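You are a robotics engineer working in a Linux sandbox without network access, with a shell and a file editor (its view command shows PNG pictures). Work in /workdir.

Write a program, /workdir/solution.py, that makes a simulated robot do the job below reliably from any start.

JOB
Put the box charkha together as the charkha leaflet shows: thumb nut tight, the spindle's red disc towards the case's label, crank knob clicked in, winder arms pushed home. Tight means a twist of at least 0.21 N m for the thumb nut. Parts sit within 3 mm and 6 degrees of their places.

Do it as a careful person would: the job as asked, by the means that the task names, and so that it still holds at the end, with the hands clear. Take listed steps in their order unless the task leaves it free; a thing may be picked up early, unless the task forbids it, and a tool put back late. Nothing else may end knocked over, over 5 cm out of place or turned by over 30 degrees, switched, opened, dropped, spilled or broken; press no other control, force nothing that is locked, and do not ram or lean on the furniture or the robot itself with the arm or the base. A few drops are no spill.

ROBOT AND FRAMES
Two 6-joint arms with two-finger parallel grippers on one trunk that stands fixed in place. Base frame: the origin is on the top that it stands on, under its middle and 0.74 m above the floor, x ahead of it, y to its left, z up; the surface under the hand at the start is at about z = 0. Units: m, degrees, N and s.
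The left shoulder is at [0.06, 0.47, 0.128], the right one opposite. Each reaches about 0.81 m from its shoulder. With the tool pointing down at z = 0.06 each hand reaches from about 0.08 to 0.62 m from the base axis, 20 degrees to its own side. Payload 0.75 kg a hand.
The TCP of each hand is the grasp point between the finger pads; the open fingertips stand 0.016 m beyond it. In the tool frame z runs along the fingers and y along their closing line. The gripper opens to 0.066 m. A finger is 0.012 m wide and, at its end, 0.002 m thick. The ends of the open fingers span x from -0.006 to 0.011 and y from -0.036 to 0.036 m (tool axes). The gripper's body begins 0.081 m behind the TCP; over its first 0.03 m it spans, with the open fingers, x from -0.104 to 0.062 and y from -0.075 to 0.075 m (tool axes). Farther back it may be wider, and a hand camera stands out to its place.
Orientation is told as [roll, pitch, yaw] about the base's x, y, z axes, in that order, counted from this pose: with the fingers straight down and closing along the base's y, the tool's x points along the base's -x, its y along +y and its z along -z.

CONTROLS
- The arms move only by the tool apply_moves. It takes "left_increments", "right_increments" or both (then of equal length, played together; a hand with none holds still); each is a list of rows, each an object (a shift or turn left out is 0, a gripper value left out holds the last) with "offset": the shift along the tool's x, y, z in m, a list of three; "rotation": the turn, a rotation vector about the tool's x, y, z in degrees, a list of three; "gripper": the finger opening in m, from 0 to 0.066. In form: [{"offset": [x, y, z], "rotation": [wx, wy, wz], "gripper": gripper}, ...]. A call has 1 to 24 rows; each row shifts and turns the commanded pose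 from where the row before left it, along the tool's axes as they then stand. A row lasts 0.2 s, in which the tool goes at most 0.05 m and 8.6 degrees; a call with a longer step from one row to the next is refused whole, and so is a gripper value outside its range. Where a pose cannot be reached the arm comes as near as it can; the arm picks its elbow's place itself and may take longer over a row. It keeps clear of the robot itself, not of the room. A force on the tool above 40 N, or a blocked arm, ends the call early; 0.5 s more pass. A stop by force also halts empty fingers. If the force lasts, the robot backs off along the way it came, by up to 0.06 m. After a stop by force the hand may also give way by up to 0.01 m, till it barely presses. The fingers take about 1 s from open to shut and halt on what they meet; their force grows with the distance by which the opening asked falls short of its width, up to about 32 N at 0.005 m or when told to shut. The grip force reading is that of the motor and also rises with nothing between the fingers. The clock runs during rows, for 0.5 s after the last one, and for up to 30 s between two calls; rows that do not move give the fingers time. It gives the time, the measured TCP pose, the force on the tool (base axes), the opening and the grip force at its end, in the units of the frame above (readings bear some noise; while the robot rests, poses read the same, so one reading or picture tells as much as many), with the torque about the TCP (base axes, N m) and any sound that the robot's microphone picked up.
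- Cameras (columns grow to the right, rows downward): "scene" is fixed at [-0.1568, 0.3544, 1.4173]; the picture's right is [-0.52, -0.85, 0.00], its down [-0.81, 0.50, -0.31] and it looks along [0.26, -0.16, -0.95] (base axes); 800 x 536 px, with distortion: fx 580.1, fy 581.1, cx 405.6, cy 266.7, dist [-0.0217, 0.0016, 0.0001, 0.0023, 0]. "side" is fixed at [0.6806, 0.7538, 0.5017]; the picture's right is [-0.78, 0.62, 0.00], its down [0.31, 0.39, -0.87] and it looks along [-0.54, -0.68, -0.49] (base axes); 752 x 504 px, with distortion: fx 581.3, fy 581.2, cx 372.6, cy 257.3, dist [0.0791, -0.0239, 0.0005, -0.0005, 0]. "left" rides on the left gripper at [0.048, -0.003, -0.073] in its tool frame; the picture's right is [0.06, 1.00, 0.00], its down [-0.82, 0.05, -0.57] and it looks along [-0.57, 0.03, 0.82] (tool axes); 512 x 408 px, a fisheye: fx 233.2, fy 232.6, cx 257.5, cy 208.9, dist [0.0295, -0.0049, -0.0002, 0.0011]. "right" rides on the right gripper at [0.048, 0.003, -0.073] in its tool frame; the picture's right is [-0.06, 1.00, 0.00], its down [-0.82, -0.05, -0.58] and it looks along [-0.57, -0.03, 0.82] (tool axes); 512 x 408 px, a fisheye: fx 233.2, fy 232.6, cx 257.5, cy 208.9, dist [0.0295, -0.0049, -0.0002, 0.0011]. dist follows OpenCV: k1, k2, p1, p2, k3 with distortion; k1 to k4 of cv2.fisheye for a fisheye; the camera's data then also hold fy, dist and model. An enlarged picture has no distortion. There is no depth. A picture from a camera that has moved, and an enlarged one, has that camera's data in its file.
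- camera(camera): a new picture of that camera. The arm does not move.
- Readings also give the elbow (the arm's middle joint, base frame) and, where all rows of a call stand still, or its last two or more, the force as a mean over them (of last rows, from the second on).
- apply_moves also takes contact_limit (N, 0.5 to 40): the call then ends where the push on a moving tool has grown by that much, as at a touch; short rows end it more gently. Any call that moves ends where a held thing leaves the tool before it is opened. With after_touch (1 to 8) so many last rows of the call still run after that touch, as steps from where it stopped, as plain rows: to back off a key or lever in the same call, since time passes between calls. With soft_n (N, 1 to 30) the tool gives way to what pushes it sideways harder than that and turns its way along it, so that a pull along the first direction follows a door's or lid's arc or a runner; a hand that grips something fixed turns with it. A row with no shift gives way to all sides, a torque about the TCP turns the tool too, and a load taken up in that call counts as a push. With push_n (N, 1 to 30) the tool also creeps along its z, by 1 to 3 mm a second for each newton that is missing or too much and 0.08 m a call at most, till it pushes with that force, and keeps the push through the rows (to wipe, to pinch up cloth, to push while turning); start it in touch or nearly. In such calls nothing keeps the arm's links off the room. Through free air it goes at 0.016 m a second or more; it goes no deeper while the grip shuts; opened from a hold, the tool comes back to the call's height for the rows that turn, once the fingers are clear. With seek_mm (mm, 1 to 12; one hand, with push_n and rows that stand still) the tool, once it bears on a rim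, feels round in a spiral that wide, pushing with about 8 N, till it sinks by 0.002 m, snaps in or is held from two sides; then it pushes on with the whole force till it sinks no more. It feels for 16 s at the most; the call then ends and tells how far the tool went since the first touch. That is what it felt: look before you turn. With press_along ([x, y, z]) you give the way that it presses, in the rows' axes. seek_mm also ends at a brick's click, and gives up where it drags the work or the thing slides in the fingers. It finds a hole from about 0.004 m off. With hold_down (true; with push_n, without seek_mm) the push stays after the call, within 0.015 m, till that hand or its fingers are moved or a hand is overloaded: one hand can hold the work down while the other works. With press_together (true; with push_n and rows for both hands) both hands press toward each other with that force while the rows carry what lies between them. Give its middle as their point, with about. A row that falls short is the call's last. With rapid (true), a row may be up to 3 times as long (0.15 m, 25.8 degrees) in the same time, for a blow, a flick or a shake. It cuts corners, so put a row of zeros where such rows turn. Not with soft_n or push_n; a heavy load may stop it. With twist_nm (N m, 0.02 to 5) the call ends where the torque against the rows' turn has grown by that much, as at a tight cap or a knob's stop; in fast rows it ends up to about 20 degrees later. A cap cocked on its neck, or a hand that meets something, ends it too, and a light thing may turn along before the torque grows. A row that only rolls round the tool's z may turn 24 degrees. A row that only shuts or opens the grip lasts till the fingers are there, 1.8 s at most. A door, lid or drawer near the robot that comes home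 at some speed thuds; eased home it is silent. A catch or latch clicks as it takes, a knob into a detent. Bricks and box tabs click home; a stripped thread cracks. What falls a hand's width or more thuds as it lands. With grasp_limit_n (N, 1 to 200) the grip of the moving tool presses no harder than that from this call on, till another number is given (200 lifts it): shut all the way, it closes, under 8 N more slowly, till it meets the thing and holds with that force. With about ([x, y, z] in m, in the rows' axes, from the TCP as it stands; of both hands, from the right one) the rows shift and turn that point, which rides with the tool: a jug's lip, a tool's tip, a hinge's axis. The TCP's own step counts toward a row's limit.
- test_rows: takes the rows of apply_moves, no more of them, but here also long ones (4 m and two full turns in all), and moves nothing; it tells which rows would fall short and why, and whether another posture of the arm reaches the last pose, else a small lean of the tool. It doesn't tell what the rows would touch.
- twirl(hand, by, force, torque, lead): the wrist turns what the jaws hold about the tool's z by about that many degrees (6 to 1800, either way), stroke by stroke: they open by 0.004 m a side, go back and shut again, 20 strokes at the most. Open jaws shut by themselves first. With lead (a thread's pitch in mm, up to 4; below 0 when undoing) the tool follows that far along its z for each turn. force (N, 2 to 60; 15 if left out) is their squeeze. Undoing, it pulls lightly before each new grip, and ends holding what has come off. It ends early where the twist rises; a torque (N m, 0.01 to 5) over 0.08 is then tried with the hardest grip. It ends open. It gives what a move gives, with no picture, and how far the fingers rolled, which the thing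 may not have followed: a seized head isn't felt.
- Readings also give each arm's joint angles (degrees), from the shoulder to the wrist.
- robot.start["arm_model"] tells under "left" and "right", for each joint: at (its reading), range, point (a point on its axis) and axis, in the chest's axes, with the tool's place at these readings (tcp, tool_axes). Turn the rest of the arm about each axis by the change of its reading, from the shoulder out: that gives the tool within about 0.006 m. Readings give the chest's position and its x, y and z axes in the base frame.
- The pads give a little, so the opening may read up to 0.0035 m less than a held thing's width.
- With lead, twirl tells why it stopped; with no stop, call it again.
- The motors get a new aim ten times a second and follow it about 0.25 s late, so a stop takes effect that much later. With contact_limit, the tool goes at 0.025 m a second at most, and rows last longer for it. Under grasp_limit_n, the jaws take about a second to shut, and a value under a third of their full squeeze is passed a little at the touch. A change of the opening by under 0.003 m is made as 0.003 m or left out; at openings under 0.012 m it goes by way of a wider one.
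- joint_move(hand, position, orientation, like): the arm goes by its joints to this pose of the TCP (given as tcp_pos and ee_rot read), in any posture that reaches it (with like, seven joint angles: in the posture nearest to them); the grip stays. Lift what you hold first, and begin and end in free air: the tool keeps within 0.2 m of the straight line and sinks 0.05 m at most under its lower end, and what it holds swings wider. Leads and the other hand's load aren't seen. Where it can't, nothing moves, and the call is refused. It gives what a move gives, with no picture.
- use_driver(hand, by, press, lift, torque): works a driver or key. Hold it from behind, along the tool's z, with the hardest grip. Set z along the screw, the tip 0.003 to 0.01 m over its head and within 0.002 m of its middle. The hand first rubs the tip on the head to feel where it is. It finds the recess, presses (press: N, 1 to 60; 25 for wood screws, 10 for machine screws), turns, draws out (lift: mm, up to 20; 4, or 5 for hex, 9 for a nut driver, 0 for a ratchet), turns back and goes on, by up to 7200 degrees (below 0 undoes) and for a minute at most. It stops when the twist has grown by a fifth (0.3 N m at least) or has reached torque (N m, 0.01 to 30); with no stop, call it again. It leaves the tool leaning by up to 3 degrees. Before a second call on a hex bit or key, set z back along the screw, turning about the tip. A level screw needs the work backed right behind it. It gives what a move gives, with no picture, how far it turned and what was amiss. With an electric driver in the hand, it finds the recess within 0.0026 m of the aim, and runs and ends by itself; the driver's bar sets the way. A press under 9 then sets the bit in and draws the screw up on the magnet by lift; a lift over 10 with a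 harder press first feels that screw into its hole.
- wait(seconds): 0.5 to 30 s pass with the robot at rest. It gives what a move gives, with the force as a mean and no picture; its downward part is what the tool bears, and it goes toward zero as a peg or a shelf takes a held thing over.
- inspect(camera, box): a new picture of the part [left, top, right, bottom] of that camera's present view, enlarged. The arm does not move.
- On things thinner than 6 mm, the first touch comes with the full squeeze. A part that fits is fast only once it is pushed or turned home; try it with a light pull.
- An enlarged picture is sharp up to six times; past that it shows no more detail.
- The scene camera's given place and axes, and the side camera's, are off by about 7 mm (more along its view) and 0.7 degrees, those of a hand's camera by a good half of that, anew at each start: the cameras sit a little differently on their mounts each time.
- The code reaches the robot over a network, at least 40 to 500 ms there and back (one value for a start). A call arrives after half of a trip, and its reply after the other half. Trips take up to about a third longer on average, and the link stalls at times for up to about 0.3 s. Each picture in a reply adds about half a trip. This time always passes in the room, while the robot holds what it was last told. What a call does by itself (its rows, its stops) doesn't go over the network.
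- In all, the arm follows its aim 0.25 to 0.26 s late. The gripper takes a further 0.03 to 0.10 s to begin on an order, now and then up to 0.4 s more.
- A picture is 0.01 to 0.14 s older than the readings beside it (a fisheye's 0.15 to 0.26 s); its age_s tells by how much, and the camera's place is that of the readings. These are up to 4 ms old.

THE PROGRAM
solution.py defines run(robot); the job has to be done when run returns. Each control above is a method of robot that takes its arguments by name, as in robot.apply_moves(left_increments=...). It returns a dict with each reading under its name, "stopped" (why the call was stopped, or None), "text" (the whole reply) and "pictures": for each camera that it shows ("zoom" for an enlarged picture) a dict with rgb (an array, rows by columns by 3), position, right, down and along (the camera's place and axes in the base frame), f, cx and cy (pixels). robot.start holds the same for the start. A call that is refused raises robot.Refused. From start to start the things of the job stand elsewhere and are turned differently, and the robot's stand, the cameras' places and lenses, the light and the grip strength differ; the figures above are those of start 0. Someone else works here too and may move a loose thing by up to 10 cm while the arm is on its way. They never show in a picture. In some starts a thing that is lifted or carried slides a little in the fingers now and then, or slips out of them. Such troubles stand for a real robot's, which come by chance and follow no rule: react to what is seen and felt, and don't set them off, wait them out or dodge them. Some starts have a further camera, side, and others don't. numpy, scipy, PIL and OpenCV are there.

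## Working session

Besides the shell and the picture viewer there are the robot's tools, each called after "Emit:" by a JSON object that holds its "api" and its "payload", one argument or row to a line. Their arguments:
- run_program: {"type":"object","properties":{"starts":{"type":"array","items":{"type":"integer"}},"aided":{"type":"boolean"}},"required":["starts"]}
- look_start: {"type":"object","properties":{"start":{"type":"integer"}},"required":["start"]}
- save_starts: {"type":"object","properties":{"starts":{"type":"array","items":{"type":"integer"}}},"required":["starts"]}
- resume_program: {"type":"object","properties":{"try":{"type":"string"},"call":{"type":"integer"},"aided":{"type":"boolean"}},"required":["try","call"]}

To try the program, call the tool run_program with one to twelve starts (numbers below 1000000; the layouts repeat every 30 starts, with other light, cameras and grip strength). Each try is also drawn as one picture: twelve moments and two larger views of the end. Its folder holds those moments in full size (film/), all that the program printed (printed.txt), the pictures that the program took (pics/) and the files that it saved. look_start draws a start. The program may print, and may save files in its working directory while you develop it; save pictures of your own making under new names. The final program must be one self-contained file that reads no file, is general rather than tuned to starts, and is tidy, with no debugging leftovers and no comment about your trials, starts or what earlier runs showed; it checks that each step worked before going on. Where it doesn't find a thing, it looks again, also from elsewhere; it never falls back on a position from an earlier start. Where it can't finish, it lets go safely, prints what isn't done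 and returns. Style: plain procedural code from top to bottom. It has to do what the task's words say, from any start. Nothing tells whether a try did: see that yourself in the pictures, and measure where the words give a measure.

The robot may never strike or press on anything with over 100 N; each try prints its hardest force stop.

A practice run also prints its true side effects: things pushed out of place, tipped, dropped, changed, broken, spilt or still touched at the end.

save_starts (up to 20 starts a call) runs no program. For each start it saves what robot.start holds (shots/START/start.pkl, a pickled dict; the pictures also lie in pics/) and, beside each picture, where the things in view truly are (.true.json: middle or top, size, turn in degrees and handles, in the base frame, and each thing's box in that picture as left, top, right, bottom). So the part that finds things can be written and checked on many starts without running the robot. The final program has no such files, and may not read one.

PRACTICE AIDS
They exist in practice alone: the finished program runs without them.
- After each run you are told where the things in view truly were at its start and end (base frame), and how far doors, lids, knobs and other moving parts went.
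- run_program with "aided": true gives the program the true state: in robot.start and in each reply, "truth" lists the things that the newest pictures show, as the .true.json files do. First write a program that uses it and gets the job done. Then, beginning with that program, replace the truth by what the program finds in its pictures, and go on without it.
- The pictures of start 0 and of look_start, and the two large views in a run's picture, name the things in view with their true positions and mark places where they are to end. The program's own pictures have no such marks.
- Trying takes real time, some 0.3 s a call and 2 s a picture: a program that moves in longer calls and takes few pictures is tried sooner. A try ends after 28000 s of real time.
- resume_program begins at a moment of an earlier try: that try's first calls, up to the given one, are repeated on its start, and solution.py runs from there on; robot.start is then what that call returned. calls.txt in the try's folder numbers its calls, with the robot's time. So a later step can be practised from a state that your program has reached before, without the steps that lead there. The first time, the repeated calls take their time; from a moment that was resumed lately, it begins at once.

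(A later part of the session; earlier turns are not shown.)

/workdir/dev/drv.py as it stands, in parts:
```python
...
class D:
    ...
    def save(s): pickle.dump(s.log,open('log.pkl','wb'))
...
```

```bash
cd /workdir && sed -n 958,1490p solution.py
```

```text
# ---------------------------------------------------------------- looking

def camera_pose(picture):
    U, _, V = np.linalg.svd(np.c_[picture["right"], picture["down"], picture["along"]])
    return pose(U @ V, picture["position"])


def aimed(view):
    """The view, with the camera's pose by the arm's present calibration."""
    arm = arms[view["arm"]]
    view["tool"] = tool_pose(arm, view["q"])
    view["pose"] = view["tool"] @ arm["mount"]
    view["hiders"] = [(model, view["tool"] @ M) for model, M in view["hand"]]
    return view


def take_picture(arm, points=None, margin=14):
    """A picture by the hand's camera; given points, an enlarged one of what lies round them."""
    if points is None:
        reply = ask(arm, "camera", camera=arm["name"])
    else:
        u = pixels(arm["lens"], apply(inv(tool_pose(arm) @ arm["mount"]), points))
        half = float(np.clip((u.max(0) - u.min(0)).max() / 2 + margin, 72, 150))
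        x, y = np.clip((u.max(0) + u.min(0)) / 2, half, (512 - half, 408 - half)).tolist()
        reply = ask(arm, "inspect", camera=arm["name"], box=[x - half, y - half, x + half, y + half])
    view = dict(next(iter(reply["pictures"].values())), arm=arm["name"], q=arm["q"], width=arm["width"])
    view["hand"] = [(seen_fingers(round(arm["width"])), np.eye(4))]
    if arm["held"]:
        view["hand"].append((MODELS[arm["held"]["kind"]], arm["held"]["grip"]))
    return aimed(view)


def viewpoints(arm, target, distance, way=-UP, yaws=range(0, 360, 30)):
    """Tool poses from which the camera has a free view of the target, the likeliest first."""
    sight = DOWN @ unit(np.array([-0.12, 0, 1]))
    ways = [way] + [rot(lean * DEG * unit(np.cross(way, (np.cos(a), np.sin(a), 0.01)))) @ way
                    for lean in (12, 24, 36, 48) for a in np.arange(8) * np.pi / 4]
    found = []
    for w in ways:
        for yaw in yaws:
            R = turn_onto(rot_z(yaw * DEG) @ sight, w) @ rot_z(yaw * DEG) @ DOWN
            M = pose(R, target - w * distance - R @ arm["mount"][:3, 3])
            q = aim(arm, M)
            if in_range(q, 1.5):
                found.append((np.arccos(min(1, w @ way)) + 0.05 * np.abs(q - arm["q"]).sum(), len(found), M, q))
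    points = obstacles()
    return (M for _, _, M, q in sorted(found) if arm_gap(arm, q, OPEN, points, arm["held"]) > 20 * MM)


def nearest_arms(point):
    return sorted(arms.values(), key=lambda arm: abs(norm(arm["shoulder"] - point) - 0.38))


def look_at(arm, target, distance, **more):
    """Go and take a picture of the target, or return None if the hand cannot get there."""
    for _, M in zip(range(3), viewpoints(arm, target, distance, **more)):
        try:
            travel(arm, M)
        except Trouble:
            continue
        return take_picture(arm)


# ---------------------------------------------------------------- calibrating the arms

BACKDROP = [(bulk(box(-900, 900, -900, 900, 300, 310, (340, 340, 340))), np.eye(4))]
ERROR_SPREAD = np.r_[np.radians([2, 2, 2, 2, 2, 2]), np.full(3, 6 * MM)]


def fit_mount(arm, views):
    """Find where the camera sits on the hand from pictures of the fingers. Returns how well they fit."""
    views = [dict(v, pose=arm["mount"], hiders=[], subject=seen_fingers(round(v["width"], 1))) for v in views]
    sigma = [4 * MM] * 3 + [0.25 * DEG] * 3
    tries = [fit(None, shift(0, 0, z * MM), views, sigma, BACKDROP) for z in (0, -4, 4)]
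    M, score, _ = max(tries, key=lambda t: t[1])
    if score > 0.5:
        arm["mount"] = inv(M) @ arm["mount"]
    return score


def about_camera(view, M, shift_sigma, turn_sigma):
    """The spread of a model's pose M that comes from doubt about the camera's place and direction."""
    K = inv(M) @ view["pose"]
    R = K[:3, :3]
    return np.block([[R * shift_sigma, np.cross(K[:3, 3], R.T).T * turn_sigma], [0 * R, R * turn_sigma]])


def sight_case(view, case, doubt):
    """Fit the case in one view and keep the result for calibrating."""
    M = case["pose"]
    for k in (doubt, doubt / 3) if doubt > 1 else (doubt,):
        M, score, cov = fit(MODELS["case"], M, [view], about_camera(view, M, 2.5 * MM * k, 0.6 * DEG * k))
    if score > 0.55:
        play_in_joints = about_camera(view, M, 0.6 * MM, 0.12 * DEG)
        weight = inv(np.linalg.cholesky(2 * cov + play_in_joints @ play_in_joints.T))
        arms[view["arm"]]["sightings"].append((view["q"], inv(view["tool"]) @ M, weight))


def misfits(arm, errors, case_pose):
    trial = dict(arm, errors=errors)
    out = [weight @ untwist(inv(tool_pose(trial, q) @ seen) @ case_pose) for q, seen, weight in arm["sightings"]]
    return np.concatenate([errors / ERROR_SPREAD] + [r / (1 + r @ r / 16) ** 0.4 for r in out])


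def calibrate_both(case):
    """Fit the arms' joint offsets, the shifts of their bases and the place of the case to all sightings of it."""
    def case_pose(x):
        return upright((x[18], x[19], 0), x[20])

    left, right, M = arms["left"], arms["right"], case["pose"]
    x = least_squares(lambda x: np.r_[misfits(left, x[:9], case_pose(x)), misfits(right, x[9:18], case_pose(x))],
                      np.r_[left["errors"], right["errors"], M[:2, 3], heading(M[:, 0])], ftol=1e-4).x
    left["errors"], right["errors"], case["pose"] = x[:9], x[9:18], case_pose(x)


# ---------------------------------------------------------------- finding things on the cloth

HIDDEN, BARE, PALE, OTHER = range(4)
CELL = 4 * MM
GRID = np.stack(np.meshgrid(np.arange(-0.16, 0.84, CELL), np.arange(-0.72, 0.8, CELL), 0, indexing="ij"), -1)[:, :, 0]


def shades(view):
    """Brightness, warmth and greenness of each pixel."""
    g = np.log(cv2.GaussianBlur(view["rgb"], (0, 0), 0.7).astype(np.float32) + 8)
    return np.stack([g.mean(2), g[..., 0] - g[..., 2], g[..., 1] - (g[..., 0] + g[..., 2]) / 2], 2)


def learn_cloth(arm, views):
    """The cloth is the bluest large surface that the camera sees past the fingers."""
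    seen = np.vstack([shades(v)[:170:4, 100:412:4].reshape(-1, 3) for v in views])
    arm["cloth"] = np.median(seen[seen[:, 1] < np.percentile(seen[:, 1], 15) + 0.1], 0)


def grown(mask, by):
    return cv2.dilate(mask.astype(np.uint8), cv2.getStructuringElement(cv2.MORPH_ELLIPSE, (2 * by + 1,) * 2)) > 0


def render(scene, view):
    """The distance to these solids, and their colour, at each pixel of a fisheye picture."""
    rays = arms[view["arm"]]["rays"][::2, ::2]
    return [a.reshape(*rays.shape[:2], *a.shape[1:]).repeat(2, 0).repeat(2, 1)
            for a in cast(scene, view["pose"][:3, 3], rays.reshape(-1, 3) @ view["pose"][:3, :3].T)]


def surfaces(view):
    """What each pixel shows: bare cloth, something pale, something else, or nothing that can be told."""
    if "surfaces" not in view:
        shade = shades(view) - arms[view["arm"]]["cloth"]
        bright, warm, green = shade.transpose(2, 0, 1)
        like = (np.abs(warm) < 0.08) & (np.abs(green) < 0.05) & (np.abs(bright) < 0.5)
        bright -= np.median(bright[like]) if like.sum() > 3000 else 0
        out = np.where((bright > 0.2) & (warm < 0.45), PALE, OTHER).astype(np.uint8)
        out[(bright < -0.4) & (warm < 0.46)] = HIDDEN
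        blue = (warm + 0.3 * np.maximum(bright, 0) < 0.21) & (np.abs(green) < 0.07)
        out[blue & (bright < 0.36) & (bright > -1.1)] = BARE
        view["blind"] = grown(render(view["hiders"], view)[0] < 9, 5)
        view["blind"] |= ~in_picture(view, np.indices(out.shape)[::-1].transpose(1, 2, 0), 2)
        view["surfaces"], view["shade"] = np.where(view["blind"], HIDDEN, out).astype(np.uint8), shade
    return view["surfaces"]


def table_votes(views):
    """For each kind of surface and each cell of the table, in how many views it is seen there."""
    votes = np.zeros((4, *GRID.shape[:2]), np.float32)
    for view in views:
        u = pixels(view, apply(inv(view["pose"]), GRID)).astype(np.float32)
        seen = cv2.remap(surfaces(view), u[..., 0], u[..., 1], cv2.INTER_NEAREST)
        away = norm(GRID - view["pose"][:3, 3], axis=2) / view["pose"][2, 3]
        votes += (seen == np.arange(4)[:, None, None]) * np.clip(3 - 1.4 * away, 0, 1)
    return votes


def guess_case(views):
    """Where a patch of the case's size and wood lies in a border of cloth."""
    votes = table_votes(views)
    wood = (votes[OTHER] - votes[BARE] - votes[PALE]) / (votes[1:].sum(0) + 0.5)
    cloth = votes[BARE] / (votes[1:].sum(0) + 0.5)
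    offsets = np.indices((131, 131)).transpose(1, 2, 0) * CELL - 65 * CELL
    best = (-9, None)
    for yaw in np.arange(0, np.pi, 5 * DEG):
        beyond = (np.abs(offsets @ rot_z(yaw)[:2, :2]) - (0.19, 0.08)).max(2)
        inside, border = np.float32(beyond < 0), np.float32((beyond > 0.01) & (beyond < 0.035))
        score = cv2.filter2D(wood, -1, inside / inside.sum()) + cv2.filter2D(cloth, -1, border / border.sum())
        best = max(best, (score.max(), upright(GRID.reshape(-1, 3)[score.argmax()], yaw)), key=lambda b: b[0])
    return best[1] if best[0] > 0.9 else None


def map_strangers(views):
    """Points on what stands on the table besides the known things: low clutter, and leaflets that slope up."""
    votes = table_votes(views)
    seen = votes[1:].sum(0)
    known = np.zeros(seen.shape, bool)
    for thing in things:
        if thing["kind"] != "strangers":
            cells = np.round((apply(thing["pose"], skin_of(thing["kind"])) - GRID[0, 0]) / CELL).astype(int)
            known[tuple(np.clip(cells[:, :2], 0, np.array(known.shape) - 1).T)] = True
    taken = (votes[BARE] < 0.15 * seen + 0.3) & ~grown(known, 3)
    taken = grown(~grown(~taken, 1), 1)
    ahead = np.r_[np.zeros(24), np.ones(25)][:, None] / 25
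    paper = cv2.filter2D(np.float32(votes[PALE] >= 0.4 * seen), -1, ahead) > 0.3
    foot = (cv2.filter2D(np.float32(taken), -1, ahead) > 0.95) & paper & (GRID[..., 0] > 0.4)
    rise = 1.4 * CELL * np.cumsum(np.maximum.accumulate(foot, 0), 0)
    height = np.maximum(np.minimum(rise, 0.28), taken * np.where(seen > 0.3, 0.022, 0.06))
    height = cv2.dilate(height, np.ones((2, 2)))[::2, ::2]
    base = cv2.erode(height, np.ones((3, 3)))
    return np.vstack([(GRID[::2, ::2] + (height - drop)[..., None] * UP)[height - drop > base * (drop > 0)]
                      for drop in np.arange(0, 0.28, 0.012)])


def solids(*but):
    return [(MODELS[t["kind"]], t["pose"]) for t in things
            if t["kind"] in MODELS and not in_hand(t) and not any(t is b for b in but)]


def loose(kind, M, shifts, turns):
    """The spread of a part that may be shifted along the base's axes and turned about them at its middle."""
    R = M[:3, :3].T
    return np.block([[R * shifts, np.cross(middle_of(kind), R.T).T * turns], [0 * R, R * turns]])


def backdrop(view, odd):
    """The broad odd patches that run out of the picture: the floor past the table's edge, or a leaflet."""
    rim = ~in_picture(view, np.indices(odd.shape)[::-1].transpose(1, 2, 0), 6)
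    _, labels, boxes, _ = cv2.connectedComponentsWithStats(np.uint8(grown(~grown(~odd, 10), 10)))
    return grown(np.isin(labels, [k for k in np.unique(labels[rim]) if k and boxes[k, 4] > 6000]), 2) & odd


def odd_pixels(view, anywhere):
    """The pixels that are not what should be there, those that known things hide, and those that tell nothing."""
    kinds = surfaces(view)
    depth, colour = render(solids(), view)
    known = grown(depth < 9, 3)
    odd, hidden, dark = (kinds >= PALE) & ~known, view["blind"] | known, kinds == HIDDEN
    if not anywhere:
        return odd, hidden, dark
    dark |= backdrop(view, odd)
    odd &= ~dark
    for wood in (TEAK, BEECH):
        inside = ~grown(np.abs(colour[..., 0] / colour[..., 2] - wood[0] / wood[2]) > 0.01, 2) & ~view["blind"] & ~dark
        if inside.any():
            _, warm, green = np.abs(view["shade"] - np.median(view["shade"][inside], 0)).transpose(2, 0, 1)
            odd |= inside & ((green > 0.07) | (warm > 0.3))
            hidden &= ~inside
    return odd, hidden, dark


def blobs_in(view, anywhere):
    """The patches of a picture that are not cloth and no known thing, each with the pixels round it."""
    odd, hidden, dark = odd_pixels(view, anywhere)
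    bridged = odd | grown(odd, 3) & hidden & anywhere
    count, labels, boxes, _ = cv2.connectedComponentsWithStats(np.uint8(bridged))
    rays, found = arms[view["arm"]]["rays"], []
    for k in range(1, count):
        x, y, w, h, area = boxes[k]
        pad = max(w, h) // 2 + 3
        step = 1 + (max(w, h) + 2 * pad) // 60
        part = np.s_[max(0, y - pad):y + h + pad, max(0, x - pad):x + w + pad]
        mask, told = (labels[part] == k) & odd[part], ~(hidden | dark)[part][::step, ::step]
        if 45 < area < 30000 and mask[::step, ::step][told].sum() > 20:
            blob = {"view": view, "rays": rays[part][::step, ::step][told] @ view["pose"][:3, :3].T,
                    "mask": mask[::step, ::step][told], "cut": hidden[part][grown(mask, 1) & ~mask].mean(),
                    "shade": np.median(view["shade"][part][mask], 0)}
            blob["middle"] = unit(blob["rays"][blob["mask"]].mean(0))
            if blob["cut"] < 0.5 and blob["middle"][2] < -0.55:
                found.append(blob)
    return found


def floor_under(blob):
    """The height of what a blob is seen against."""
    eye, rays = blob["view"]["pose"][:3, 3], blob["rays"][blob["mask"]]
    return np.percentile(np.maximum(0, eye[2] + rays[:, 2] * np.minimum(cast(solids(), eye, rays)[0], 9)), 25)


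def match_shape(blob, kind, stance, floor):
    """The pose, in one stance, whose silhouette is most like the blob, and how much they overlap."""
    eye, rays, mask = blob["view"]["pose"][:3, 3], blob["rays"], blob["mask"]
    height = floor + apply(stance, middle_of(kind))[2]

    def on_plane(ray):
        return (eye + ray * (height - eye[2]) / ray[2]) * (1, 1, 0)

    best = (0, None)
    for yaw in np.arange(1 if kind in ROUND and abs(stance[2, 2]) > 0.999 else 24) * 15 * DEG:
        M = upright(on_plane(blob["middle"]) + floor * UP, yaw) @ stance
        hit = cast([(MODELS[kind], M)], eye, rays)[0] < 9
        if not 0.35 < hit.sum() / mask.sum() < 2:
            break
        M = shift(*on_plane(blob["middle"]) - on_plane(rays[hit].mean(0))) @ M
        hit = cast([(MODELS[kind], M)], eye, rays)[0] < 9
        best = max(best, ((hit & mask).sum() / (hit | mask).sum(), M), key=lambda b: b[0])
    return best


def colour_fits(kind, shade):
    bright, warm, green = shade
    if kind == "crank knob":
        return green < -0.17
    if kind == "thumb nut":
        return warm < 0.55 and bright > -0.1
    if kind == "winder hub":
        return green < -0.03 and bright < 0.15
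    return green > -0.03 or kind in ("spindle", "spindle rest", "knob block")


def best_views(views, kind, M, count=3):
    """The views in which a part at M is nearest and least hidden."""
    ranked = []
    for view in views:
        u = pixels(view, apply(inv(view["pose"]) @ M, skin_of(kind)[::9]))
        inside = in_picture(view, u)
        surfaces(view)
        share = (~view["blind"][tuple(u[inside].astype(int).T[::-1])]).sum() / len(u)
        if share > 0.6:
            ranked.append((norm(view["pose"][:3, 3] - M[:3, 3]) / share ** 2, len(ranked), view))
    return [view for _, _, view in sorted(ranked)[:count]]


def confirm(kind, M, views, lean=0.002):
    """Fit a guess to the edges in the best views; it may lean by so much. Returns the mean score and pose."""
    others = solids()
    for turn, share in ((8 * DEG, 1), (2 * DEG, 0.3)):
        spread = loose(kind, M, np.array([2.5, 2.5, 0.2 + 40 * lean * share]) * MM, np.r_[[lean * share] * 2, turn])
        fits = [fit(MODELS[kind], M, [view], spread, others) for view in best_views(views, kind, M)]
        if not fits:
            return 0, M
        scores = np.array([f[1] for f in fits])
        M = M @ twist(np.average([untwist(inv(M) @ f[0]) for f in fits], 0, scores ** 4 + 1e-9))
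    return scores.mean(), M


def explain(blob, options, views, count, lean):
    """The (score, kind, pose) of those few of the options (kind, stance) that look most like the blob."""
    floor, found = floor_under(blob), []
    guesses = [(*match_shape(blob, kind, stance, floor), kind)
               for kind, stance in options if colour_fits(kind, blob["shade"])]
    lean = max(lean, 3 * DEG * (floor > MM))
    for overlap, M, kind in sorted((g for g in guesses if g[0] > 0.52), key=lambda g: -g[0])[:count]:
        score, M = confirm(kind, M, views, lean)
        if kind not in SPINNING or abs(M[2, 2]) < 0.9:
            score, M = max((score, M), confirm(kind, end_for_end(kind, M), views, lean), key=lambda f: f[0])
        found.append((score * min(1, overlap + 0.2) * (1 - 0.3 * blob["cut"]), kind, M))
    return found


def find_parts(views, kinds, anywhere=False):
    """All that looks like one of these kinds and is not known yet, as (score, kind, pose), the best first."""
    blobs = sorted((b for v in views for b in blobs_in(v, anywhere)), key=lambda b: b["middle"][2] + 2 * b["cut"])
    found = []
    for blob in blobs:
        eye = blob["view"]["pose"][:3, 3]
        sure = [(MODELS[kind], M) for score, kind, M in found if score > 0.66]
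        if (cast(sure, eye, blob["rays"][blob["mask"]])[0] < 9).mean() > 0.3:
            continue
        options = [(kind, M) for kind in kinds for M in stances(kind)[:None if anywhere else 1]]
        flat = explain(blob, options, views, 3, 0.002)
        found += flat
        if anywhere and all(f[0] < 0.78 for f in flat):
            place = eye - blob["middle"] * eye[2] / blob["middle"][2]
            near = [kind for kind in kinds if kind in last_seen and norm((last_seen[kind] - place)[:2]) < 0.2]
            leaning = explain(blob, [(kind, M) for kind in near for M in slants(kind)], views, 6, 8 * DEG)
            found += [(score - 0.05, kind, M) for score, kind, M in leaning if room_round(kind, M, clutter()) < 5 * MM]
    found.sort(key=lambda f: -f[0])
    centres = [apply(M, middle_of(kind)) for _, kind, M in found]
    return [f for k, f in enumerate(found) if f[0] > SURE and all(norm(c - centres[k]) > 0.02 for c in centres[:k])]
# ---------------------------------------------------------------- the first look round

KIT = {"spindle holder": 1, "thumb nut": 1, "spindle": 1, "brass bush": 2, "small wheel": 1, "large wheel": 1,
       "crank knob": 1, "winder hub": 1, "winder arm": 4, "spindle rest": 1, "knob block": 1}


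def missing_kinds():
    return [kind for kind, count in KIT.items() if len(of_kind(kind)) < count]


def adopt(found, least):
    """Take the best finds for the parts of the kit that are not known yet."""
    for score, kind, M in found:
        middle = apply(M, middle_of(kind))
        doubt = 0.08 * sum(norm(middle - p) < 0.015 for p in false_alarms)
        if kind in last_seen:
            doubt += 0.12 * (norm((middle - last_seen[kind])[:2]) > 0.25)
        else:
            doubt += 0.2 * (middle[0] < -0.03)
        if score > least + doubt and kind in missing_kinds():
            add_thing(kind, M)
            strangers = the("strangers")
            apart = cKDTree(apply(M, skin_of(kind))[:, :2]).query(strangers["points"][:, :2])[0]
            strangers["points"] = strangers["points"][(apart > 25 * MM) | (strangers["points"][:, 2] > 0.07)]


def recognise(views, least, anywhere=False):
    """Add the missing parts that these views show. The spindle may lie on its rest either way round."""
    adopt(find_parts(views, missing_kinds(), anywhere), least)
    for M in [rest["pose"] for rest in of_kind("spindle rest") if not of_kind("spindle")]:
        fits = [confirm("spindle", M @ pose(rot_z(a)) @ ON_REST, views) for a in (0, np.pi)]
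        score, M = max(fits, key=lambda f: f[0])
        adopt([(score, "spindle", M)], SURE)


def look_at_fingers(arm):
    """Calibrate the camera's mount against whatever lies below, moving on if the fingers do not stand out."""
    for x, y in ((0.22, 0.25), (0.3, 0.15), (0.3, 0.35)):
        travel(arm, pose(DOWN, (x, y * np.sign(arm["shoulder"][1]), 0.2)))
        views = []
        for g in (20, OPEN):
            set_fingers(arm, g)
            tips = np.array([(0, s * (g / 2 + 12), z) for s in (1, -1) for z in (-10, 16)]) * MM
            views += [take_picture(arm), take_picture(arm, apply(tool_pose(arm), tips))]
        if fit_mount(arm, views) > 0.5:
            return
    raise Trouble("the %s camera does not show the fingers clearly" % arm["name"])


def sweep(arm, spots, distance, yaws=(0,)):
    views = [look_at(arm, np.array([x, y, 0]), distance, yaws=yaws) for x, y in spots]
    return [view for view in views if view]


def calibrate(case, views, doubts):
    for doubt in doubts:
        for arm in arms.values():
            arm["sightings"] = []
        for view in views:
            sight_case(aimed(view), case, doubt)
        calibrate_both(case)
    for view in views:
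        aimed(view)


def survey():
    """Look the table over with both hands: find the case, calibrate by it, then find the parts."""
    things.clear()
    false_alarms.clear()
    add_thing("mast", np.eye(4))
    for arm in arms.values():
        add_thing("arm base", shift(*arm["shoulder"][:2], 0))
    strangers = add_thing("strangers", np.eye(4), points=map_strangers([]))
    views, across = [], (0.04, 0.2, 0.36, 0.52)
    for arm, (out, back) in ((arms["right"], (-0.3, -0.08)), (arms["left"], (0.4, 0.16))):
        look_at_fingers(arm)
        seen = sweep(arm, [(x, out) for x in across] + [(x, back) for x in across[::-1]], 0.33)
        learn_cloth(arm, seen)
        views += seen
    M = guess_case(views)
    if M is None:
        views += sweep(arms["left"], [(x, y) for y in (0.28, 0.04) for x in (0.15, 0.35)], 0.36)
        M = guess_case(views)
    if M is None:
        raise Trouble("the case is not to be seen")
    case = add_thing("case", M)
    calibrate(case, views, (5, 1.5))
    for arm in (arms["left"], arms["right"]):
        spot = case["pose"][:2, 3] + (0, 0.07 * np.sign(arm["shoulder"][1]))
        for yaw in (-90, 90):
            views += sweep(arm, [spot], 0.25, (yaw, 0.7 * yaw))
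    calibrate(case, views, (2,))
    case["pose"] = max((case["pose"], case["pose"] @ upright((0, 0, 0), np.pi)), key=lambda M: sum(
        fit(case_fittings(), M, [view], about_camera(view, M, MM, 0.2 * DEG), [(bulk(MODELS["case"]), M)])[1]
        for view in best_views(views, "case", M, 8)))
    calibrate(case, views, (0.8,))
    for least in (0.68, 0.56):
        recognise(views, least)
    strangers["points"] = map_strangers(views)


def look_down(spot, distance, **more):
    """A picture of a spot from above, by whichever free hand gets there, in a list."""
    for arm in nearest_arms(spot):
        if not arm["held"]:
            arm["opening"] = OPEN
            view = look_at(arm, spot, distance, **more)
            if view:
                return [view]
    return []


def find_case_again():
    """Measure the case afresh from high above, as it may have been moved."""
    case = the("case")
    views = [view for y in (-0.1, 0.1) for view in look_down(case["pose"][:3, 3] + (0, y, 0), 0.34)]
    guess = guess_case(views)
    starts = [case["pose"]] if guess is None else [case["pose"], guess, guess @ upright((0, 0, 0), np.pi)]
    fits = [fit(MODELS["case"], M, views, loose("case", M, np.array([6, 6, 1]) * MM, np.array([0.1, 0.1, 2]) * DEG))
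            for M in starts if M[:3, 0] @ case["pose"][:3, 0] > 0]
    M, score, _ = max(fits, key=lambda f: f[1])
    if score < SURE - 0.1:
        raise Trouble("the case is not to be seen")
    relocate(case, M)
    case["doubted"] = False


def hunt(kind):
    """Look for a missing part: where it was last, then round there, then over the whole table."""
    hint = last_seen.get(kind, the("case")["pose"][:3, 3]) * (1, 1, 0)
    rounds = [[hint + (0, y, 0) for y in (-0.04, 0.04)], hint + circle(110, 0, n=4) * MM]
    rounds += [[np.array([x, y, 0]) for x in (0.06, 0.22, 0.38, 0.54)] for y in sorted(
        (-0.42, -0.24, -0.06, 0.12, 0.3, 0.48, 0.62), key=lambda y: abs(y - hint[1]))]
    views = []
    for rest in of_kind("spindle rest") if kind == "spindle" else ():
        forget(rest)
    for spots in rounds:
        views = views[-4:] + [view for spot in spots for view in look_down(spot, 0.26)]
        recognise(views, 0.6, anywhere=True)
        if kind not in missing_kinds():
            return
    raise Trouble("the %s is not to be found" % kind)


# ---------------------------------------------------------------- choosing grasps

ACROSS, ALONG, ENDS = (0, 1, 0), (1, 0, 0), (0, 0, 1)
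# Where a part may be pinched: the point, the closing line, the width, and a cost unless it can be fitted held so.
GRIPS = {
    "spindle holder": [((20, 0, 7), ACROSS, 58, 0), ((-8, 0, 7), ACROSS, 58, 0.3),
                       *[((NOTCH_X, y, 27), bearing(side * angle), width, cost) for y in (25, -25) for side in (1, -1)
                         for angle, width, cost in ((8, 23, 0.3), (36, 22, 0.6), (62, 12, 2), (90, 8, 0.3))
                         if side > 0 or angle < 90]],
    "thumb nut": [((0, 0, 12), ACROSS, 27.7, 0)],
    "spindle": [((0, 0, 8), ACROSS, 13.5, 0)],
    "brass bush": [((0, 0, 7), ACROSS, 18, 0)],
    "small wheel": [((0, 0, 34), ACROSS, 30.4, 0)],
    "large wheel": [((0, 0, 22), ACROSS, 30.6, 0)],
    "crank knob": [((0, 0, 30), ACROSS, 17.8, 0), ((0, 0, 20.5), ENDS, 41, 0.3)],
    "winder hub": [((0, 0, 28), ACROSS, 50, 0), ((0, 0, 21), ENDS, 42, 0.5)],
    "winder arm": [((14, 0, 7), ACROSS, 12.2, 0), ((-25, 0, 7), ACROSS, 12.2, 0.3), ((0, 0, 6), ENDS, 12.2, 0.3),
                   *[((37, 0, 23), bearing(angle), 8, 0.3) for angle in range(0, 180, 30)]],
}
REGRASP_COST = 1.2
EYE, SIGHT = np.array([48, 0, -73]) * MM, unit(np.array([-0.57, 0, 0.82]))
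```

```bash
cd /workdir && sed -n 1490,1976p solution.py
```

```text
def opening_for(width):
    return min(OPEN, round(width + 13))


def blindness(kind, tool):
    """The cost of a hold with which the camera does not see the part go into its seat."""
    if kind == "crank knob":
        return 1.5 * (unit(apply(tool, EYE))[2] > np.cos(35 * DEG))
    socket = apply(inv(tool), np.array([-76, 0, -12]) * MM)
    return 3 * (kind == "winder arm" and unit(socket - EYE) @ SIGHT < np.cos(62.5 * DEG))


@lru_cache(None)
def holds(kind):
    """The ways to hold a part: each grip from all sides and at several depths, as the part's pose in the tool."""
    found, pad_x = [], 0 if kind == "thumb nut" else 2
    for point, line, width, cost in GRIPS[kind]:
        for angle in np.arange(1 if kind in ROUND and line == ENDS else 48) * 7.5 * DEG:
            z = rot(np.multiply(line, angle)) @ (-UP if line != ENDS else ALONG)
            for y in (np.array(line, float), -np.array(line, float))[:1 if kind in ROUND and line != ENDS else 2]:
                R = np.c_[np.cross(y, z), y, z]
                for depth in (8, 5.5, 3.5, 1.5):
                    tool = pose(R, (point - R @ (pad_x, 0, 16 - depth)) * MM)
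                    if gap_to(gripper(opening_for(width)), tool, skin_of(kind), 5 * MM) > 1.4 * MM:
                        found.append({"grip": inv(tool), "width": width, "cost": 0.06 * (8 - depth) + cost,
                                      "fits": not cost and (kind != "thumb nut" or angle == 0),
                                      "blind": blindness(kind, tool)})
    return found


def spins(kind, M):
    """The turns of a part at M that leave it looking the same."""
    count = 24 if kind in ROUND else 4 if kind == "winder hub" else 1
    turns = [upright((0, 0, 0), k * 2 * np.pi / count) for k in range(count)]
    if kind in REVERSIBLE and M[2, 2] < 0.9:
        turns += [pose(rot_x(np.pi), UP * skin_of(kind)[:, 2].max()) @ S for S in turns]
    return turns


def squared(kind, M):
    """The pose of a round part that lies on its side, rolled so that its y is level."""
    if kind not in ROUND or abs(M[2, 2]) > 0.9:
        return M
    return M @ upright((0, 0, 0), np.arctan2(M[2, 1], M[2, 0]))


def strain(q, M):
    """How awkward a pose of the tool is: leaning, stretched or near a joint's end."""
    near_end = np.clip(3 - np.minimum(q - LOWEST, HIGHEST - q) / LEEWAY, 0, 3)
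    return (np.arccos(min(1, -M[2, 2])) / (42 * DEG)) ** 2 + 0.12 * (near_end ** 2).sum() + 0.02 * abs(q[5])


def near_robot(arm, M):
    return norm(M[:2, 3] - arm["shoulder"][:2]) < 0.2 or norm(M[:2, 3]) < 0.14


def robot_allows(arm, M, width):
    """Ask the robot whether it would let the tool get there, so near its own base or mast."""
    way = [aim(arm, shift(*by) @ M) for by in ((0.1, 0, 0.12), (0, 0, 0.06), (0, 0, 0))]
    poses = [links(arm, q)[2] for q in [*np.linspace(arm["command"], way[0], 7), *way[1:]]]
    rows = [{"offset": s[:3].tolist(), "rotation": np.degrees(s[3:]).tolist(), "gripper": opening_for(width) * MM}
            for s in (untwist(inv(A) @ B) for A, B in zip(poses, poses[1:]))]
    return "%d (" % len(rows) not in ask(arm, "test_rows", **{arm["name"] + "_increments": rows})["text"]


def spot(M, out=UP, stroke=0.0):
    """A pose at which a part is taken or let go, and the way along which it is freed from there."""
    return {"pose": M, "out": out, "stroke": stroke}


def seat(base, R, p, stroke, way=UP, tip=(0, 0, 0), **more):
    """A spot given in mm in the frame of the thing that takes the part; tip is where the part meets it first."""
    return on_base({"base": base, "local": pose(R, np.multiply(p, MM)), "way": np.array(way, float),
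                    "stroke": stroke * MM, "tip": np.multiply(tip, MM), **more})


def on_base(s):
    """The seat, where its base is now believed to be."""
    M = s["base"]["pose"]
    return dict(s, pose=M @ s["local"], out=M[:3, :3] @ s["way"])


def site(thing, spots, least=3 * MM, slope=0.15):
    """Spots for a part, in all the turns that look the same, with what stands round them."""
    kind, points = thing["kind"], obstacles(thing)
    near = np.any([(np.abs(points - s["pose"][:3, 3]) < 0.33).all(1) for s in spots], 0)
    options = [dict(s, pose=squared(kind, s["pose"]) @ S, spin=rotvec(S)[2], foot=lowest(MODELS[kind], s["pose"]))
               for s in spots for S in spins(kind, s["pose"])]
    return {"options": options, "points": points[near], "least": least, "slope": slope, "known": {}}


def from_above(M, place):
    """Whether the tool points downwards, with its closing line as level as the site asks."""
    return M[2, 2] < -0.25 and abs(M[2, 1]) < place["slope"]


def best_reach(arm, hold, place):
    """The easiest clear way to have that hold on the part at that site: (cost, the tool's pose, the spot)."""
    key = arm["name"], hold["grip"].tobytes()
    if key not in place["known"]:
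        options, g, least = [], opening_for(hold["width"]), place["least"]
        tool, spare = inv(hold["grip"]), 1 if least > 2 * MM else 0.6
        for s in place["options"]:
            M = s["pose"] @ tool
            if from_above(M, place) and in_range(aim(arm, M), spare):
                free = shift(*s["out"] * (s["stroke"] + 15 * MM)) @ M
                q = aim(arm, free)
                if in_range(q, 0.8 * spare) and in_range(aim(arm, shift(0, 0, 25 * MM) @ free), 0.5 * spare):
                    options.append((strain(q, M) + s.get("keep_turn", 0) * abs(s["spin"]), len(options), M, q, s))
        best = (np.inf, None, None)
        for cost, _, M, q, s in sorted(options):
            if cost < best[0] and lowest(gripper(g), M) > s["foot"] + min(0.9 * MM, least):
                gap = arm_gap(arm, aim(arm, M), g, place["points"])
                gap = min(gap, arm_gap(arm, q, g, place["points"])) if gap > least else gap
                cost += 0.6 * max(0, 1 - gap / (7 * MM)) ** 2
                if gap > least and cost < best[0]:
                    best = (cost, M, s)
        place["known"][key] = best
    return place["known"][key]


def reachable(options, place):
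    """Those of the (cost, arm, hold) that can be had at a site, with its cost added, the best first."""
    found = [(cost + best_reach(arm, hold, place)[0], arm, hold) for cost, arm, hold in options]
    return sorted((f for f in found if f[0] < np.inf), key=lambda f: f[0])


def cheapest(options, place, limit=np.inf):
    """The first of these alone, if it costs less than the limit."""
    best = (limit, None, None)
    for cost, arm, hold in options:
        if cost < best[0]:
            best = min(best, (cost + best_reach(arm, hold, place)[0], arm, hold), key=lambda b: b[0])
    return best


def free_places(thing):
    """Places on the cloth or in the case where a part may be set down, each with the room round it."""
    case, kind = the("case")["pose"], thing["kind"]
    radius = norm((skin_of(kind) - middle_of(kind))[:, :2 + (kind in ("spindle", "crank knob"))], axis=1).max()
    places = [np.array([x, y, 0]) for x in np.arange(0.14, 0.5, 0.02) for y in np.arange(-0.3, 0.42, 0.02)]
    places = [p for p in places if (np.abs(apply(inv(case), p)[:2]) > (0.19, 0.08)).any()]
    places += [apply(case, np.array([x, y, FLOOR]) * MM) for x in range(-70, 180, 15) for y in range(-45, 46, 15)]
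    room = clutter(thing).query(np.array(places)[:, :2])[0]
    return [(p, r - radius) for p, r in zip(places, room) if r > min(radius, 30 * MM) + 12 * MM]


def stopovers(thing, first, second):
    """A few places, well apart, where one arm can set a part down for the other or for itself."""
    def awkward(place):
        p, room = place
        return (max(abs(norm(p - arm["shoulder"]) - 0.4) for arm in (first, second)) + 2 * max(0, 0.04 - room)
                + (room < 12 * MM) + max(0, 0.22 - p[0]) + 0.1 * norm(p - thing["pose"][:3, 3]) + 2 * p[2])

    chosen = []
    for p, _ in sorted(free_places(thing), key=awkward):
        if len(chosen) < 6 and all(norm(p - c) > 0.05 for c in chosen):
            chosen.append(p)
    return chosen


def rests(thing, places, stance):
    """Spots at these places for a part in one stance, turned every way that leaves room round it."""
    kind, others = thing["kind"], clutter(thing)
    turns = 1 if kind in ROUND and abs(stance[2, 2]) > 0.999 else 12
    poses = [upright(p, k * 30 * DEG) @ stance for p in places for k in range(turns)]
    return [spot(M) for M in poses if room_round(kind, M, others) > 8 * MM]


def like_usual(kind, M):
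    """How near a part at M is to its usual stance, from -1 to 1."""
    return M[2, :3] @ stances(kind)[0][2, :3]


def every_hold(thing):
    """All (cost, arm, hold) for a part; a hold costs more for each like one that came to nothing."""
    def failures(arm, hold):
        return sum(name == arm["name"] and norm(untwist(inv(grip) @ hold["grip"]) / np.repeat((0.02, 10 * DEG), 3)) < 1
                   for name, grip in thing["failed"])

    return [(hold["cost"] + 0.7 * failures(arm, hold), arm, hold)
            for hold in holds(thing["kind"]) for arm in arms.values()]


def ways_to_take(thing, every):
    """The holds that can be had on a part where it is, and its site; with less room to spare if need be."""
    s = on_base(thing["seat"]) if "seat" in thing else spot(None)
    for least, slope in ((3, 0.15), (0, 0.15), (0, 0.4), (-4, 0.4)):
        here = site(thing, [spot(thing["pose"], s["out"], s["stroke"])], least * MM, slope)
        usable = []
        for rank, (cost, arm, hold) in enumerate(reachable(every, here)):
            M = best_reach(arm, hold, here)[1]
            if not near_robot(arm, M) or rank < 150 and robot_allows(arm, M, hold["width"]):
                usable.append((cost, arm, hold))
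        if usable:
            return usable, here
    if "seat" not in thing:
        dismiss(thing)
    raise Trouble("no hand can take the %s" % thing["kind"])


def fitting(options):
    """Those of the (cost, arm, hold) with which the part can be fitted, the best first."""
    found = [(cost + hold["blind"], arm, hold) for cost, arm, hold in options if hold["fits"]]
    return sorted(found, key=lambda f: f[0])


def by_way_of(thing, stance, firsts, seconds, best):
    """A spot where one of the first holds can leave a part for one of the second, if that beats the best plan."""
    floor = firsts[0][0] + seconds[0][0] + REGRASP_COST if seconds else np.inf
    pairs = [(a, b) for a in arms.values() for b in arms.values()
             if any(f[1] is a for f in firsts) and any(s[1] is b for s in seconds)]
    places = [(rank, tuple(p)) for pair in pairs if best[0] > floor for rank, p in enumerate(stopovers(thing, *pair))]
    for rank, p in sorted(places):
        for rest_spot in rests(thing, [p], stance):
            if best[0] > floor + 0.3 * rank:
                between = site(thing, [rest_spot])
                second = cheapest(seconds, between, best[0] - firsts[0][0] - REGRASP_COST)
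                first = second[1] and cheapest(firsts, between, best[0] - second[0] - REGRASP_COST)
                if first and first[1]:
                    best = (first[0] + second[0] + REGRASP_COST, *first[1:], best_reach(*first[1:], between)[2])
    return best


def plan_turn(thing, usable, here):
    """A way to bring a part nearer to its usual stance, at once or from a better place; else just to a free place."""
    kind, now, best = thing["kind"], thing["pose"], (np.inf, None, None, None)
    places = sorted({tuple(p) for arm in arms.values() if any(u[1] is arm for u in usable)
                     for p in stopovers(thing, arm, arm)})
    steep = [o for o in every_hold(thing)
             if any(from_above(s["pose"] @ inv(o[2]["grip"]), here) for s in here["options"])]
    for stance in sorted(stances(kind), key=lambda stance: -like_usual(kind, stance)):
        if best[1] is None and like_usual(kind, stance) > like_usual(kind, now) - 0.1:
            there = site(thing, rests(thing, places, stance))
            first = cheapest(usable, there)
            best = (*first, first[1] and best_reach(*first[1:], there)[2])
            for lying in stances(kind):
                if best[1] is None and alike(kind, lying[2, :3], now[2, :3]):
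                    best = by_way_of(thing, lying, usable, reachable(steep, there), best)
    return best


def plan_carry(thing, seats, direct=True):
    """How to take a part for one of its seats: (arm, hold, tool pose, a spot to take it anew from or None)."""
    kind, goal, every = thing["kind"], site(thing, seats), every_hold(thing)
    finishing = reachable(fitting(every), goal)
    if not finishing:
        goal = site(thing, seats, 0)
        finishing = reachable(fitting(every), goal)
    if not finishing:
        raise Trouble("no hand can get the %s to its seat" % kind)
    usable, here = ways_to_take(thing, every)
    best = (*cheapest(fitting(usable) if direct else [], goal), None)
    best = by_way_of(thing, stances(kind)[0], usable, finishing, best)
    if best[1] is None:
        best = plan_turn(thing, usable, here)
    _, arm, hold, stopover = best
    if arm is None:
        raise Trouble("no grasp gets the %s to its place" % kind)
    return arm, hold, best_reach(arm, hold, here)[1], stopover


# ---------------------------------------------------------------- taking and putting down

PINCH = np.array([2, 0, 10]) * MM


def above(M, height, way=UP):
    return shift(*way * height) @ M


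def place_of(thing):
    """Where a part is, on the table or in a hand."""
    for arm in arms.values():
        if arm["held"] is thing:
            return tool_pose(arm) @ thing["grip"]
    return thing["pose"]


def close_up(arm, kind, M, margin=16):
    return take_picture(arm, apply(M, skin_of(kind)), margin)


def look_closely(arm, thing):
    """Measure anew where a part lies, and whether it lies end for end. It is forgotten if it is not there."""
    kind, M = thing["kind"], thing["pose"]
    rest(arm)
    view = close_up(arm, kind, M, 22)
    flat = any(M[2, :3] @ stance[2, :3] > 0.999 for stance in stances(kind)) or "seat" in thing
    lean = 2 if not flat else 0.3 if kind in SPINNING else 1
    start, fits = M, []
    for flips in range(1 if kind in SPINNING and abs(M[2, 2]) > 0.9 or kind in REVERSIBLE or "seat" in thing else 3):
        spread = loose(kind, start, np.array([3, 3, 1.5]) * MM, np.array([lean, lean, 3]) * DEG)
        seen, score, _ = fit(MODELS[kind], start, [view], spread, solids(thing))
        ends = fit(details_of(kind), seen, [view], spread / 10, solids(thing))[1]
        fits.append((score + ends - 0.03 * (flips > 0), score, seen))
        start = end_for_end(kind, seen)
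    _, score, seen = max(fits, key=lambda f: f[0])
    if score < SURE:
        dismiss(thing)
        raise Trouble("the %s is not where it was" % kind)
    thing["pose"] = seen


def holding(arm, give=6):
    """Whether the fingers stand as far apart as the held part is wide, less what their pads may give."""
    width = arm["held"]["width"]
    return max(0.3 * width, width - give) < arm["width"] < width + 4


def check_hold(arm):
    if not holding(arm):
        raise Trouble("the %s is not held as it should be" % arm["held"]["kind"])


def measure_grip(arm, doubt, views=()):
    """Fit the held part in the pictures, to see how it sits in the fingers; it may have slid or swung there."""
    thing = arm["held"]
    kind, tool, K = thing["kind"], tool_pose(arm), inv(thing["grip"])
    views = [*views, close_up(arm, kind, place_of(thing), 22)]
    R, shifts, turns = K[:3, :3], np.array([1.5, 0.6, 1.2]) * MM, np.array([0.6, 2.5, 1.2]) * DEG
    spread = np.block([[R * shifts, np.cross(apply(K, PINCH), R.T).T * turns], [0 * R, R * turns]])
    # Seen from above, a winder arm hardly shows a slight swing, so it is taken to have none at first.
    steady = (1, 1, 1, 1, 0.15 if kind == "winder arm" else 1, 1)
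    seen, score, _ = fit(MODELS[kind], place_of(thing), views, doubt * spread * steady, solids())
    sag = tool[2, :3] * (-1, 0, -1)
    for swings in ((0, -9, 9), (-18, 18, -28, 28, -40, 40)):
        if score > thing.get("grip score", 0.75) - 0.07 and (doubt < 1 or len(swings) > 3):
            break
        for swing, slid in ((swing, slid) for swing in swings for slid in (0, 5 * MM)):
            start = tool @ shift(*sag * slid) @ about(PINCH, rot_y(swing * DEG)) @ thing["grip"]
            M, better, _ = fit(MODELS[kind], start, views, 1.5 * spread, solids())
            if better > score + 0.04:
                seen, score, _ = fit(MODELS[kind], M, views, 0.7 * spread, solids())
    if score > SURE - 0.05:
        thing["grip"], thing["grip score"] = inv(tool) @ seen, score
    return score > SURE - 0.05


def rise(arm):
    M = tool_pose(arm)
    q = raised(arm, M, M[2, 3] + 35 * MM)
    if q is not None:
        follow(arm, spaced(arm, arm["q"], q, 6 * MM))
        renew_command(arm)


def let_go(arm):
    """Open the fingers and draw the hand straight up."""
    thing = arm["held"]
    thing["pose"] = place_of(thing)
    arm["held"] = None
    set_fingers(arm, opening_for(thing["width"]))
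    rise(arm)


def come_down(arm, thing, M):
    """Bring the tool to the pose M on a part, measuring the part on the way. Returns what the tool misses it by."""
    planned = thing["pose"]
    travel(arm, above(M, 40 * MM))
    look_closely(arm, thing)
    if norm(rotvec(inv(planned) @ thing["pose"])) > 20 * DEG:
        raise Trouble("the %s is turned" % thing["kind"])
    M = thing["pose"] @ inv(planned) @ M
    settle(arm, above(M, 18 * MM), -UP, 1.2 * MM)
    move(arm, M, 4 * MM, above(M, 18 * MM))
    return (inv(M) @ tool_pose(arm))[:3, 3]


def grasp(arm, thing, hold, M):
    """Shut the fingers on a part with the tool at about M. The hold counts as failed till it has served."""
    thing["failed"].append((arm["name"], hold["grip"]))
    if thing["kind"] != "large wheel":
        thing["pose"] = M @ hold["grip"]
    arm["opening"] = opening_for(hold["width"])
    off = come_down(arm, thing, M)
    if norm(off) > 5 * MM:
        raise Trouble("the fingers do not get down to the %s" % thing["kind"])
    set_fingers(arm, 0)
    thing.update(grip=shift(0, off[1], 0) @ inv(tool_pose(arm)) @ thing["pose"], width=hold["width"])
    thing.pop("grip score", None)
    arm["held"] = thing
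    if not holding(arm):
        let_go(arm)
        raise Trouble("the fingers miss the %s" % thing["kind"])


def lift(arm):
    """Draw the held part off the table, or off the seat that it has begun to go on."""
    thing = arm["held"]
    s = on_base(thing["seat"]) if "seat" in thing else spot(thing["pose"])
    out_by = (place_of(thing) - s["pose"])[:3, 3] @ s["out"]
    move(arm, above(tool_pose(arm), max(0, s["stroke"] + 20 * MM - out_by), s["out"]), 8 * MM)
    thing.pop("seat", None)
    rest(arm)


def reach_with_load(arm, spots):
    """The tool's pose, and the spot, for putting down what the hand holds."""
    thing = arm["held"]
    for least in (-1 * MM, -4 * MM):
        _, M, s = best_reach(arm, thing, site(thing, spots, least))
        if M is not None:
            return M, s
    raise Trouble("the %s sits badly in the fingers" % thing["kind"])


def set_down(arm, M, where):
    """Put the held part down at a spot, for which the tool's pose is M."""
    thing = arm["held"]
    travel(arm, above(M, 22 * MM))
    rest(arm)
    if arm["width"] < EMPTY:
        raise Trouble("the %s has slipped out" % thing["kind"])
    measure_grip(arm, 1)
    if norm(rotvec(inv(M) @ where["pose"] @ inv(thing["grip"]))) < 12 * DEG:
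        M = where["pose"] @ inv(thing["grip"])
    model = MODELS[thing["kind"]]
    M = above(M, lowest(model, where["pose"]) - min(lowest(model, M @ thing["grip"]), lowest(gripper(OPEN), M)))
    settle(arm, above(M, 10 * MM), -UP, 2 * MM)
    move(arm, above(M, -3 * MM), 3 * MM, above(M, 10 * MM))
    let_go(arm)
    thing["pose"] = shift(*(thing["pose"] - where["pose"])[:2, 3], 0) @ where["pose"]
    look_closely(arm, thing)


def put_aside(arm):
    """Set the held part down in a free place, best in its usual stance; with no such place, gently where it is."""
    thing = arm["held"]
    kind, places, now = thing["kind"], stopovers(thing, arm, arm), place_of(thing)
    hanging = shift(*-now[:2, 3], -lowest(MODELS[kind], now)) @ now
    for stance in [*sorted(stances(kind), key=lambda stance: -like_usual(kind, stance)), hanging]:
        least = -20 * MM if stance is hanging else -3 * MM
        _, M, where = best_reach(arm, thing, site(thing, rests(thing, places, stance), least))
        if M is not None:
            return set_down(arm, M, where)
    slide(arm, above(tool_pose(arm), -lowest(MODELS[kind], now)), 4 * MM, contact_limit=6)
    let_go(arm)
    forget(thing)


def clear_hands():
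    """After a mishap, see to it that both hands are empty."""
    for arm in arms.values():
        thing = arm["held"]
        if thing:
            rest(arm)
            if arm["width"] < EMPTY:
                thing["pose"], arm["held"] = place_of(thing), None
                forget(thing)
            else:
                if "seat" in thing:
                    lift(arm)
                if doubted():
                    find_case_again()
                put_aside(arm)


def take(thing, seats, direct=True):
    """Pick a part up. Returns the arm if it can fit the part held so; else sets it down to be taken anew."""
    arm, hold, M, stopover = plan_carry(thing, seats, direct)
    grasp(arm, thing, hold, M)
    lift(arm)
    check_hold(arm)
    measure_grip(arm, 1)
    if stopover is None:
        return arm
    set_down(arm, *reach_with_load(arm, [stopover]))
    thing["failed"].pop()


def fetch(kind, seats):
    """Get a part of this kind into a hand that can fit it."""
    thing = min((t for t in of_kind(kind) if not t["fitted"]),
                key=lambda t: ("seat" not in t, t["tries"], -round(t["pose"][2, 3], 2)))
    thing["tries"] += 1
    for _ in range(5):
        arm = take(thing, seats)
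        if arm:
            thing["tries"] = 0
            return arm
    raise Trouble("the %s does not get into the right hand" % kind)


# ---------------------------------------------------------------- measuring a seat
```

```bash
cd /workdir && python3 - <<'E'
from PIL import Image, ImageDraw
import glob
d='runs/037_start103/pics/'
names=['139_left','141_left','143_left','145_left','148_left','150_left','172_zoom','178_right','183_left','186_left','188_left','190_left']
S=Image.new('RGB',(512*4,408*3))
for k,n in enumerate(names):
    im=Image.open(d+n+'.png').convert('RGB'); im.thumbnail((512,408))
    ImageDraw.Draw(im).text((5,5),n,fill=(255,255,0))
    S.paste(im,((k%4)*512,(k//4)*408))
S.save('dev/s.png')
E
cat dev/t_hunt.py; cat dev/hooks.py; cat dev/x_full.py
```

```text
# t_hunt.py RUN "[pics]" kind : run the finder on recorded views
from lib import *
def scene(run,ns,drop=None):
    V,F=load(__import__('os').environ.get('BASE',run)); arms.clear(); things.clear()
    for v in V[:28]:
        if v.get('model')=='fisheye' and v['arm'] not in arms: arms[v['arm']]={'name':v['arm'],'rays':pixel_rays(ready(v)),'held':None}
    for n,a in arms.items(): learn_cloth(a,[ready(v) for v in V[:24] if v['arm']==n and v.get('model')=='fisheye' and v['pose' if 0 else 'width']>60][-8:])
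    V,F=load(run); vs=[ready(V[n]) for n in ns]
    for k,P,f in vs[0]['things']:
        if k!=drop: add_thing(k,P)
    return vs
if __name__=='__main__':
    vs=scene(sys.argv[1],eval(sys.argv[2]),sys.argv[3]); ims=[]
    for v in vs:
        odd,hid,dark=odd_pixels(v,True); im=v['rgb'].copy(); im[hid]//=2; im[odd]=im[odd]//2+np.uint8([0,127,0]); ims.append((str(v['n']),im))
        print(v['n'],len(blobs_in(v,True)))
    t=time.time(); last_seen[sys.argv[3]]=vs[0]['pose'][:3,3]+vs[0]['pose'][:3,2]*.2
    if len(sys.argv)>4:
        for sc,k,M in find_parts(vs,[sys.argv[3]],True): print('%.2f'%sc,M[:3,3]*1000,'%.0f'%(tilt_of(M)/DEG),'low %.1f'%(lowest(MODELS[k],M)/MM)); ims+=[('f',draw(v,[(MODELS[k],M)])) for v in vs[:3]]*(len(ims)<4)
    print(time.time()-t)
    sheet(ims,'s.png',min(3,len(ims)),640,510)


# ---- development hooks
import pickle as _pk, time as _tm
_LOG = {"n": 0, "t0": _tm.time(), "views": [], "calls": 0}
def note(*a):
    with np.printoptions(precision=2, suppress=True, linewidth=200):
        t = " ".join(("%.2f" % x if isinstance(x, float) else str(x)) for x in a)
    open("log.txt", "a").write("[p%d %.0fs c%d] %s\n" % (_LOG["n"], _tm.time() - _LOG["t0"], _LOG["calls"], t))
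def keep(view):
    view["n"] = _LOG["n"]; _LOG["n"] += 1
    arm = arms[view["arm"]]
    rec = {k: v for k, v in view.items() if k != "rgb"} | dict(errors=arm["errors"].copy(), mount=arm["mount"].copy(), shoulder=arm["shoulder"],
        things=[(t["kind"], t["pose"].copy(), t["fitted"]) for t in things if not in_hand(t) and t["kind"] in MODELS], call=_LOG["calls"],
        held=arm["held"] and (arm["held"]["kind"], arm["held"]["grip"].copy()))
    _pk.dump(rec, open("views.pks", "ab"))
def record(tag, kind, start, M, score, views, spread):
    _pk.dump(dict(tag=tag, kind=kind, start=start, M=M, score=score, views=[v["n"] for v in views], spread=spread), open("fits.pks", "ab"))
def mark(name):
    _pk.dump(({n: {k: v for k, v in a.items() if k not in ("robot", "rays")} for n, a in arms.items()}, things), open("ck_%d.pkl" % _LOG["calls"], "wb"))
    note("MARK", name, "cpu %.0f" % _tm.process_time())
def restore(robot, path):
    A, T = _pk.load(open(path, "rb"))
    arms.clear(); arms.update(A); things[:] = T
    for a in arms.values():
        a["robot"] = robot; a["rays"] = pixel_rays(a["lens"])
    take_readings(robot.wait(seconds=0.5))
class Counting:
    def __init__(s, r): s._r = r; s.start = r.start; s.Refused = r.Refused
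    def __getattr__(s, n):
        f = getattr(s._r, n)
        def g(**k):
            _LOG["calls"] += 1
            try: r = f(**k)
            except Exception as e:
                open("replies.txt", "a").write("## %d %s REFUSED %s\n" % (_LOG["calls"], n, e)); raise
            if n not in ("camera", "inspect"):
                open("replies.txt", "a").write("## %d %s %s\n%s\n" % (_LOG["calls"], n, {a: (len(b) if "incre" in a else b) for a, b in k.items()}, r["text"]))
            _LOG["last"] = r
            return r
        return g
_run = run
_report = report
class _Cap(Exception): pass
def report(trouble):
    _report(trouble)
    _LOG["mishaps"] = _LOG.get("mishaps", 0) + 1
    t = _LOG["last"].get("time_s", 0)
    if _LOG["mishaps"] >= 7 or (t > 1500 and _LOG["mishaps"] >= 3): raise _Cap()
def run(robot):
    import traceback
    try: _run(Counting(robot))
    except _Cap: note("CAPPED"); print("capped")
    except Exception: note("CRASH", traceback.format_exc()); raise
    note("END", "cpu %.0f" % _tm.process_time())
```

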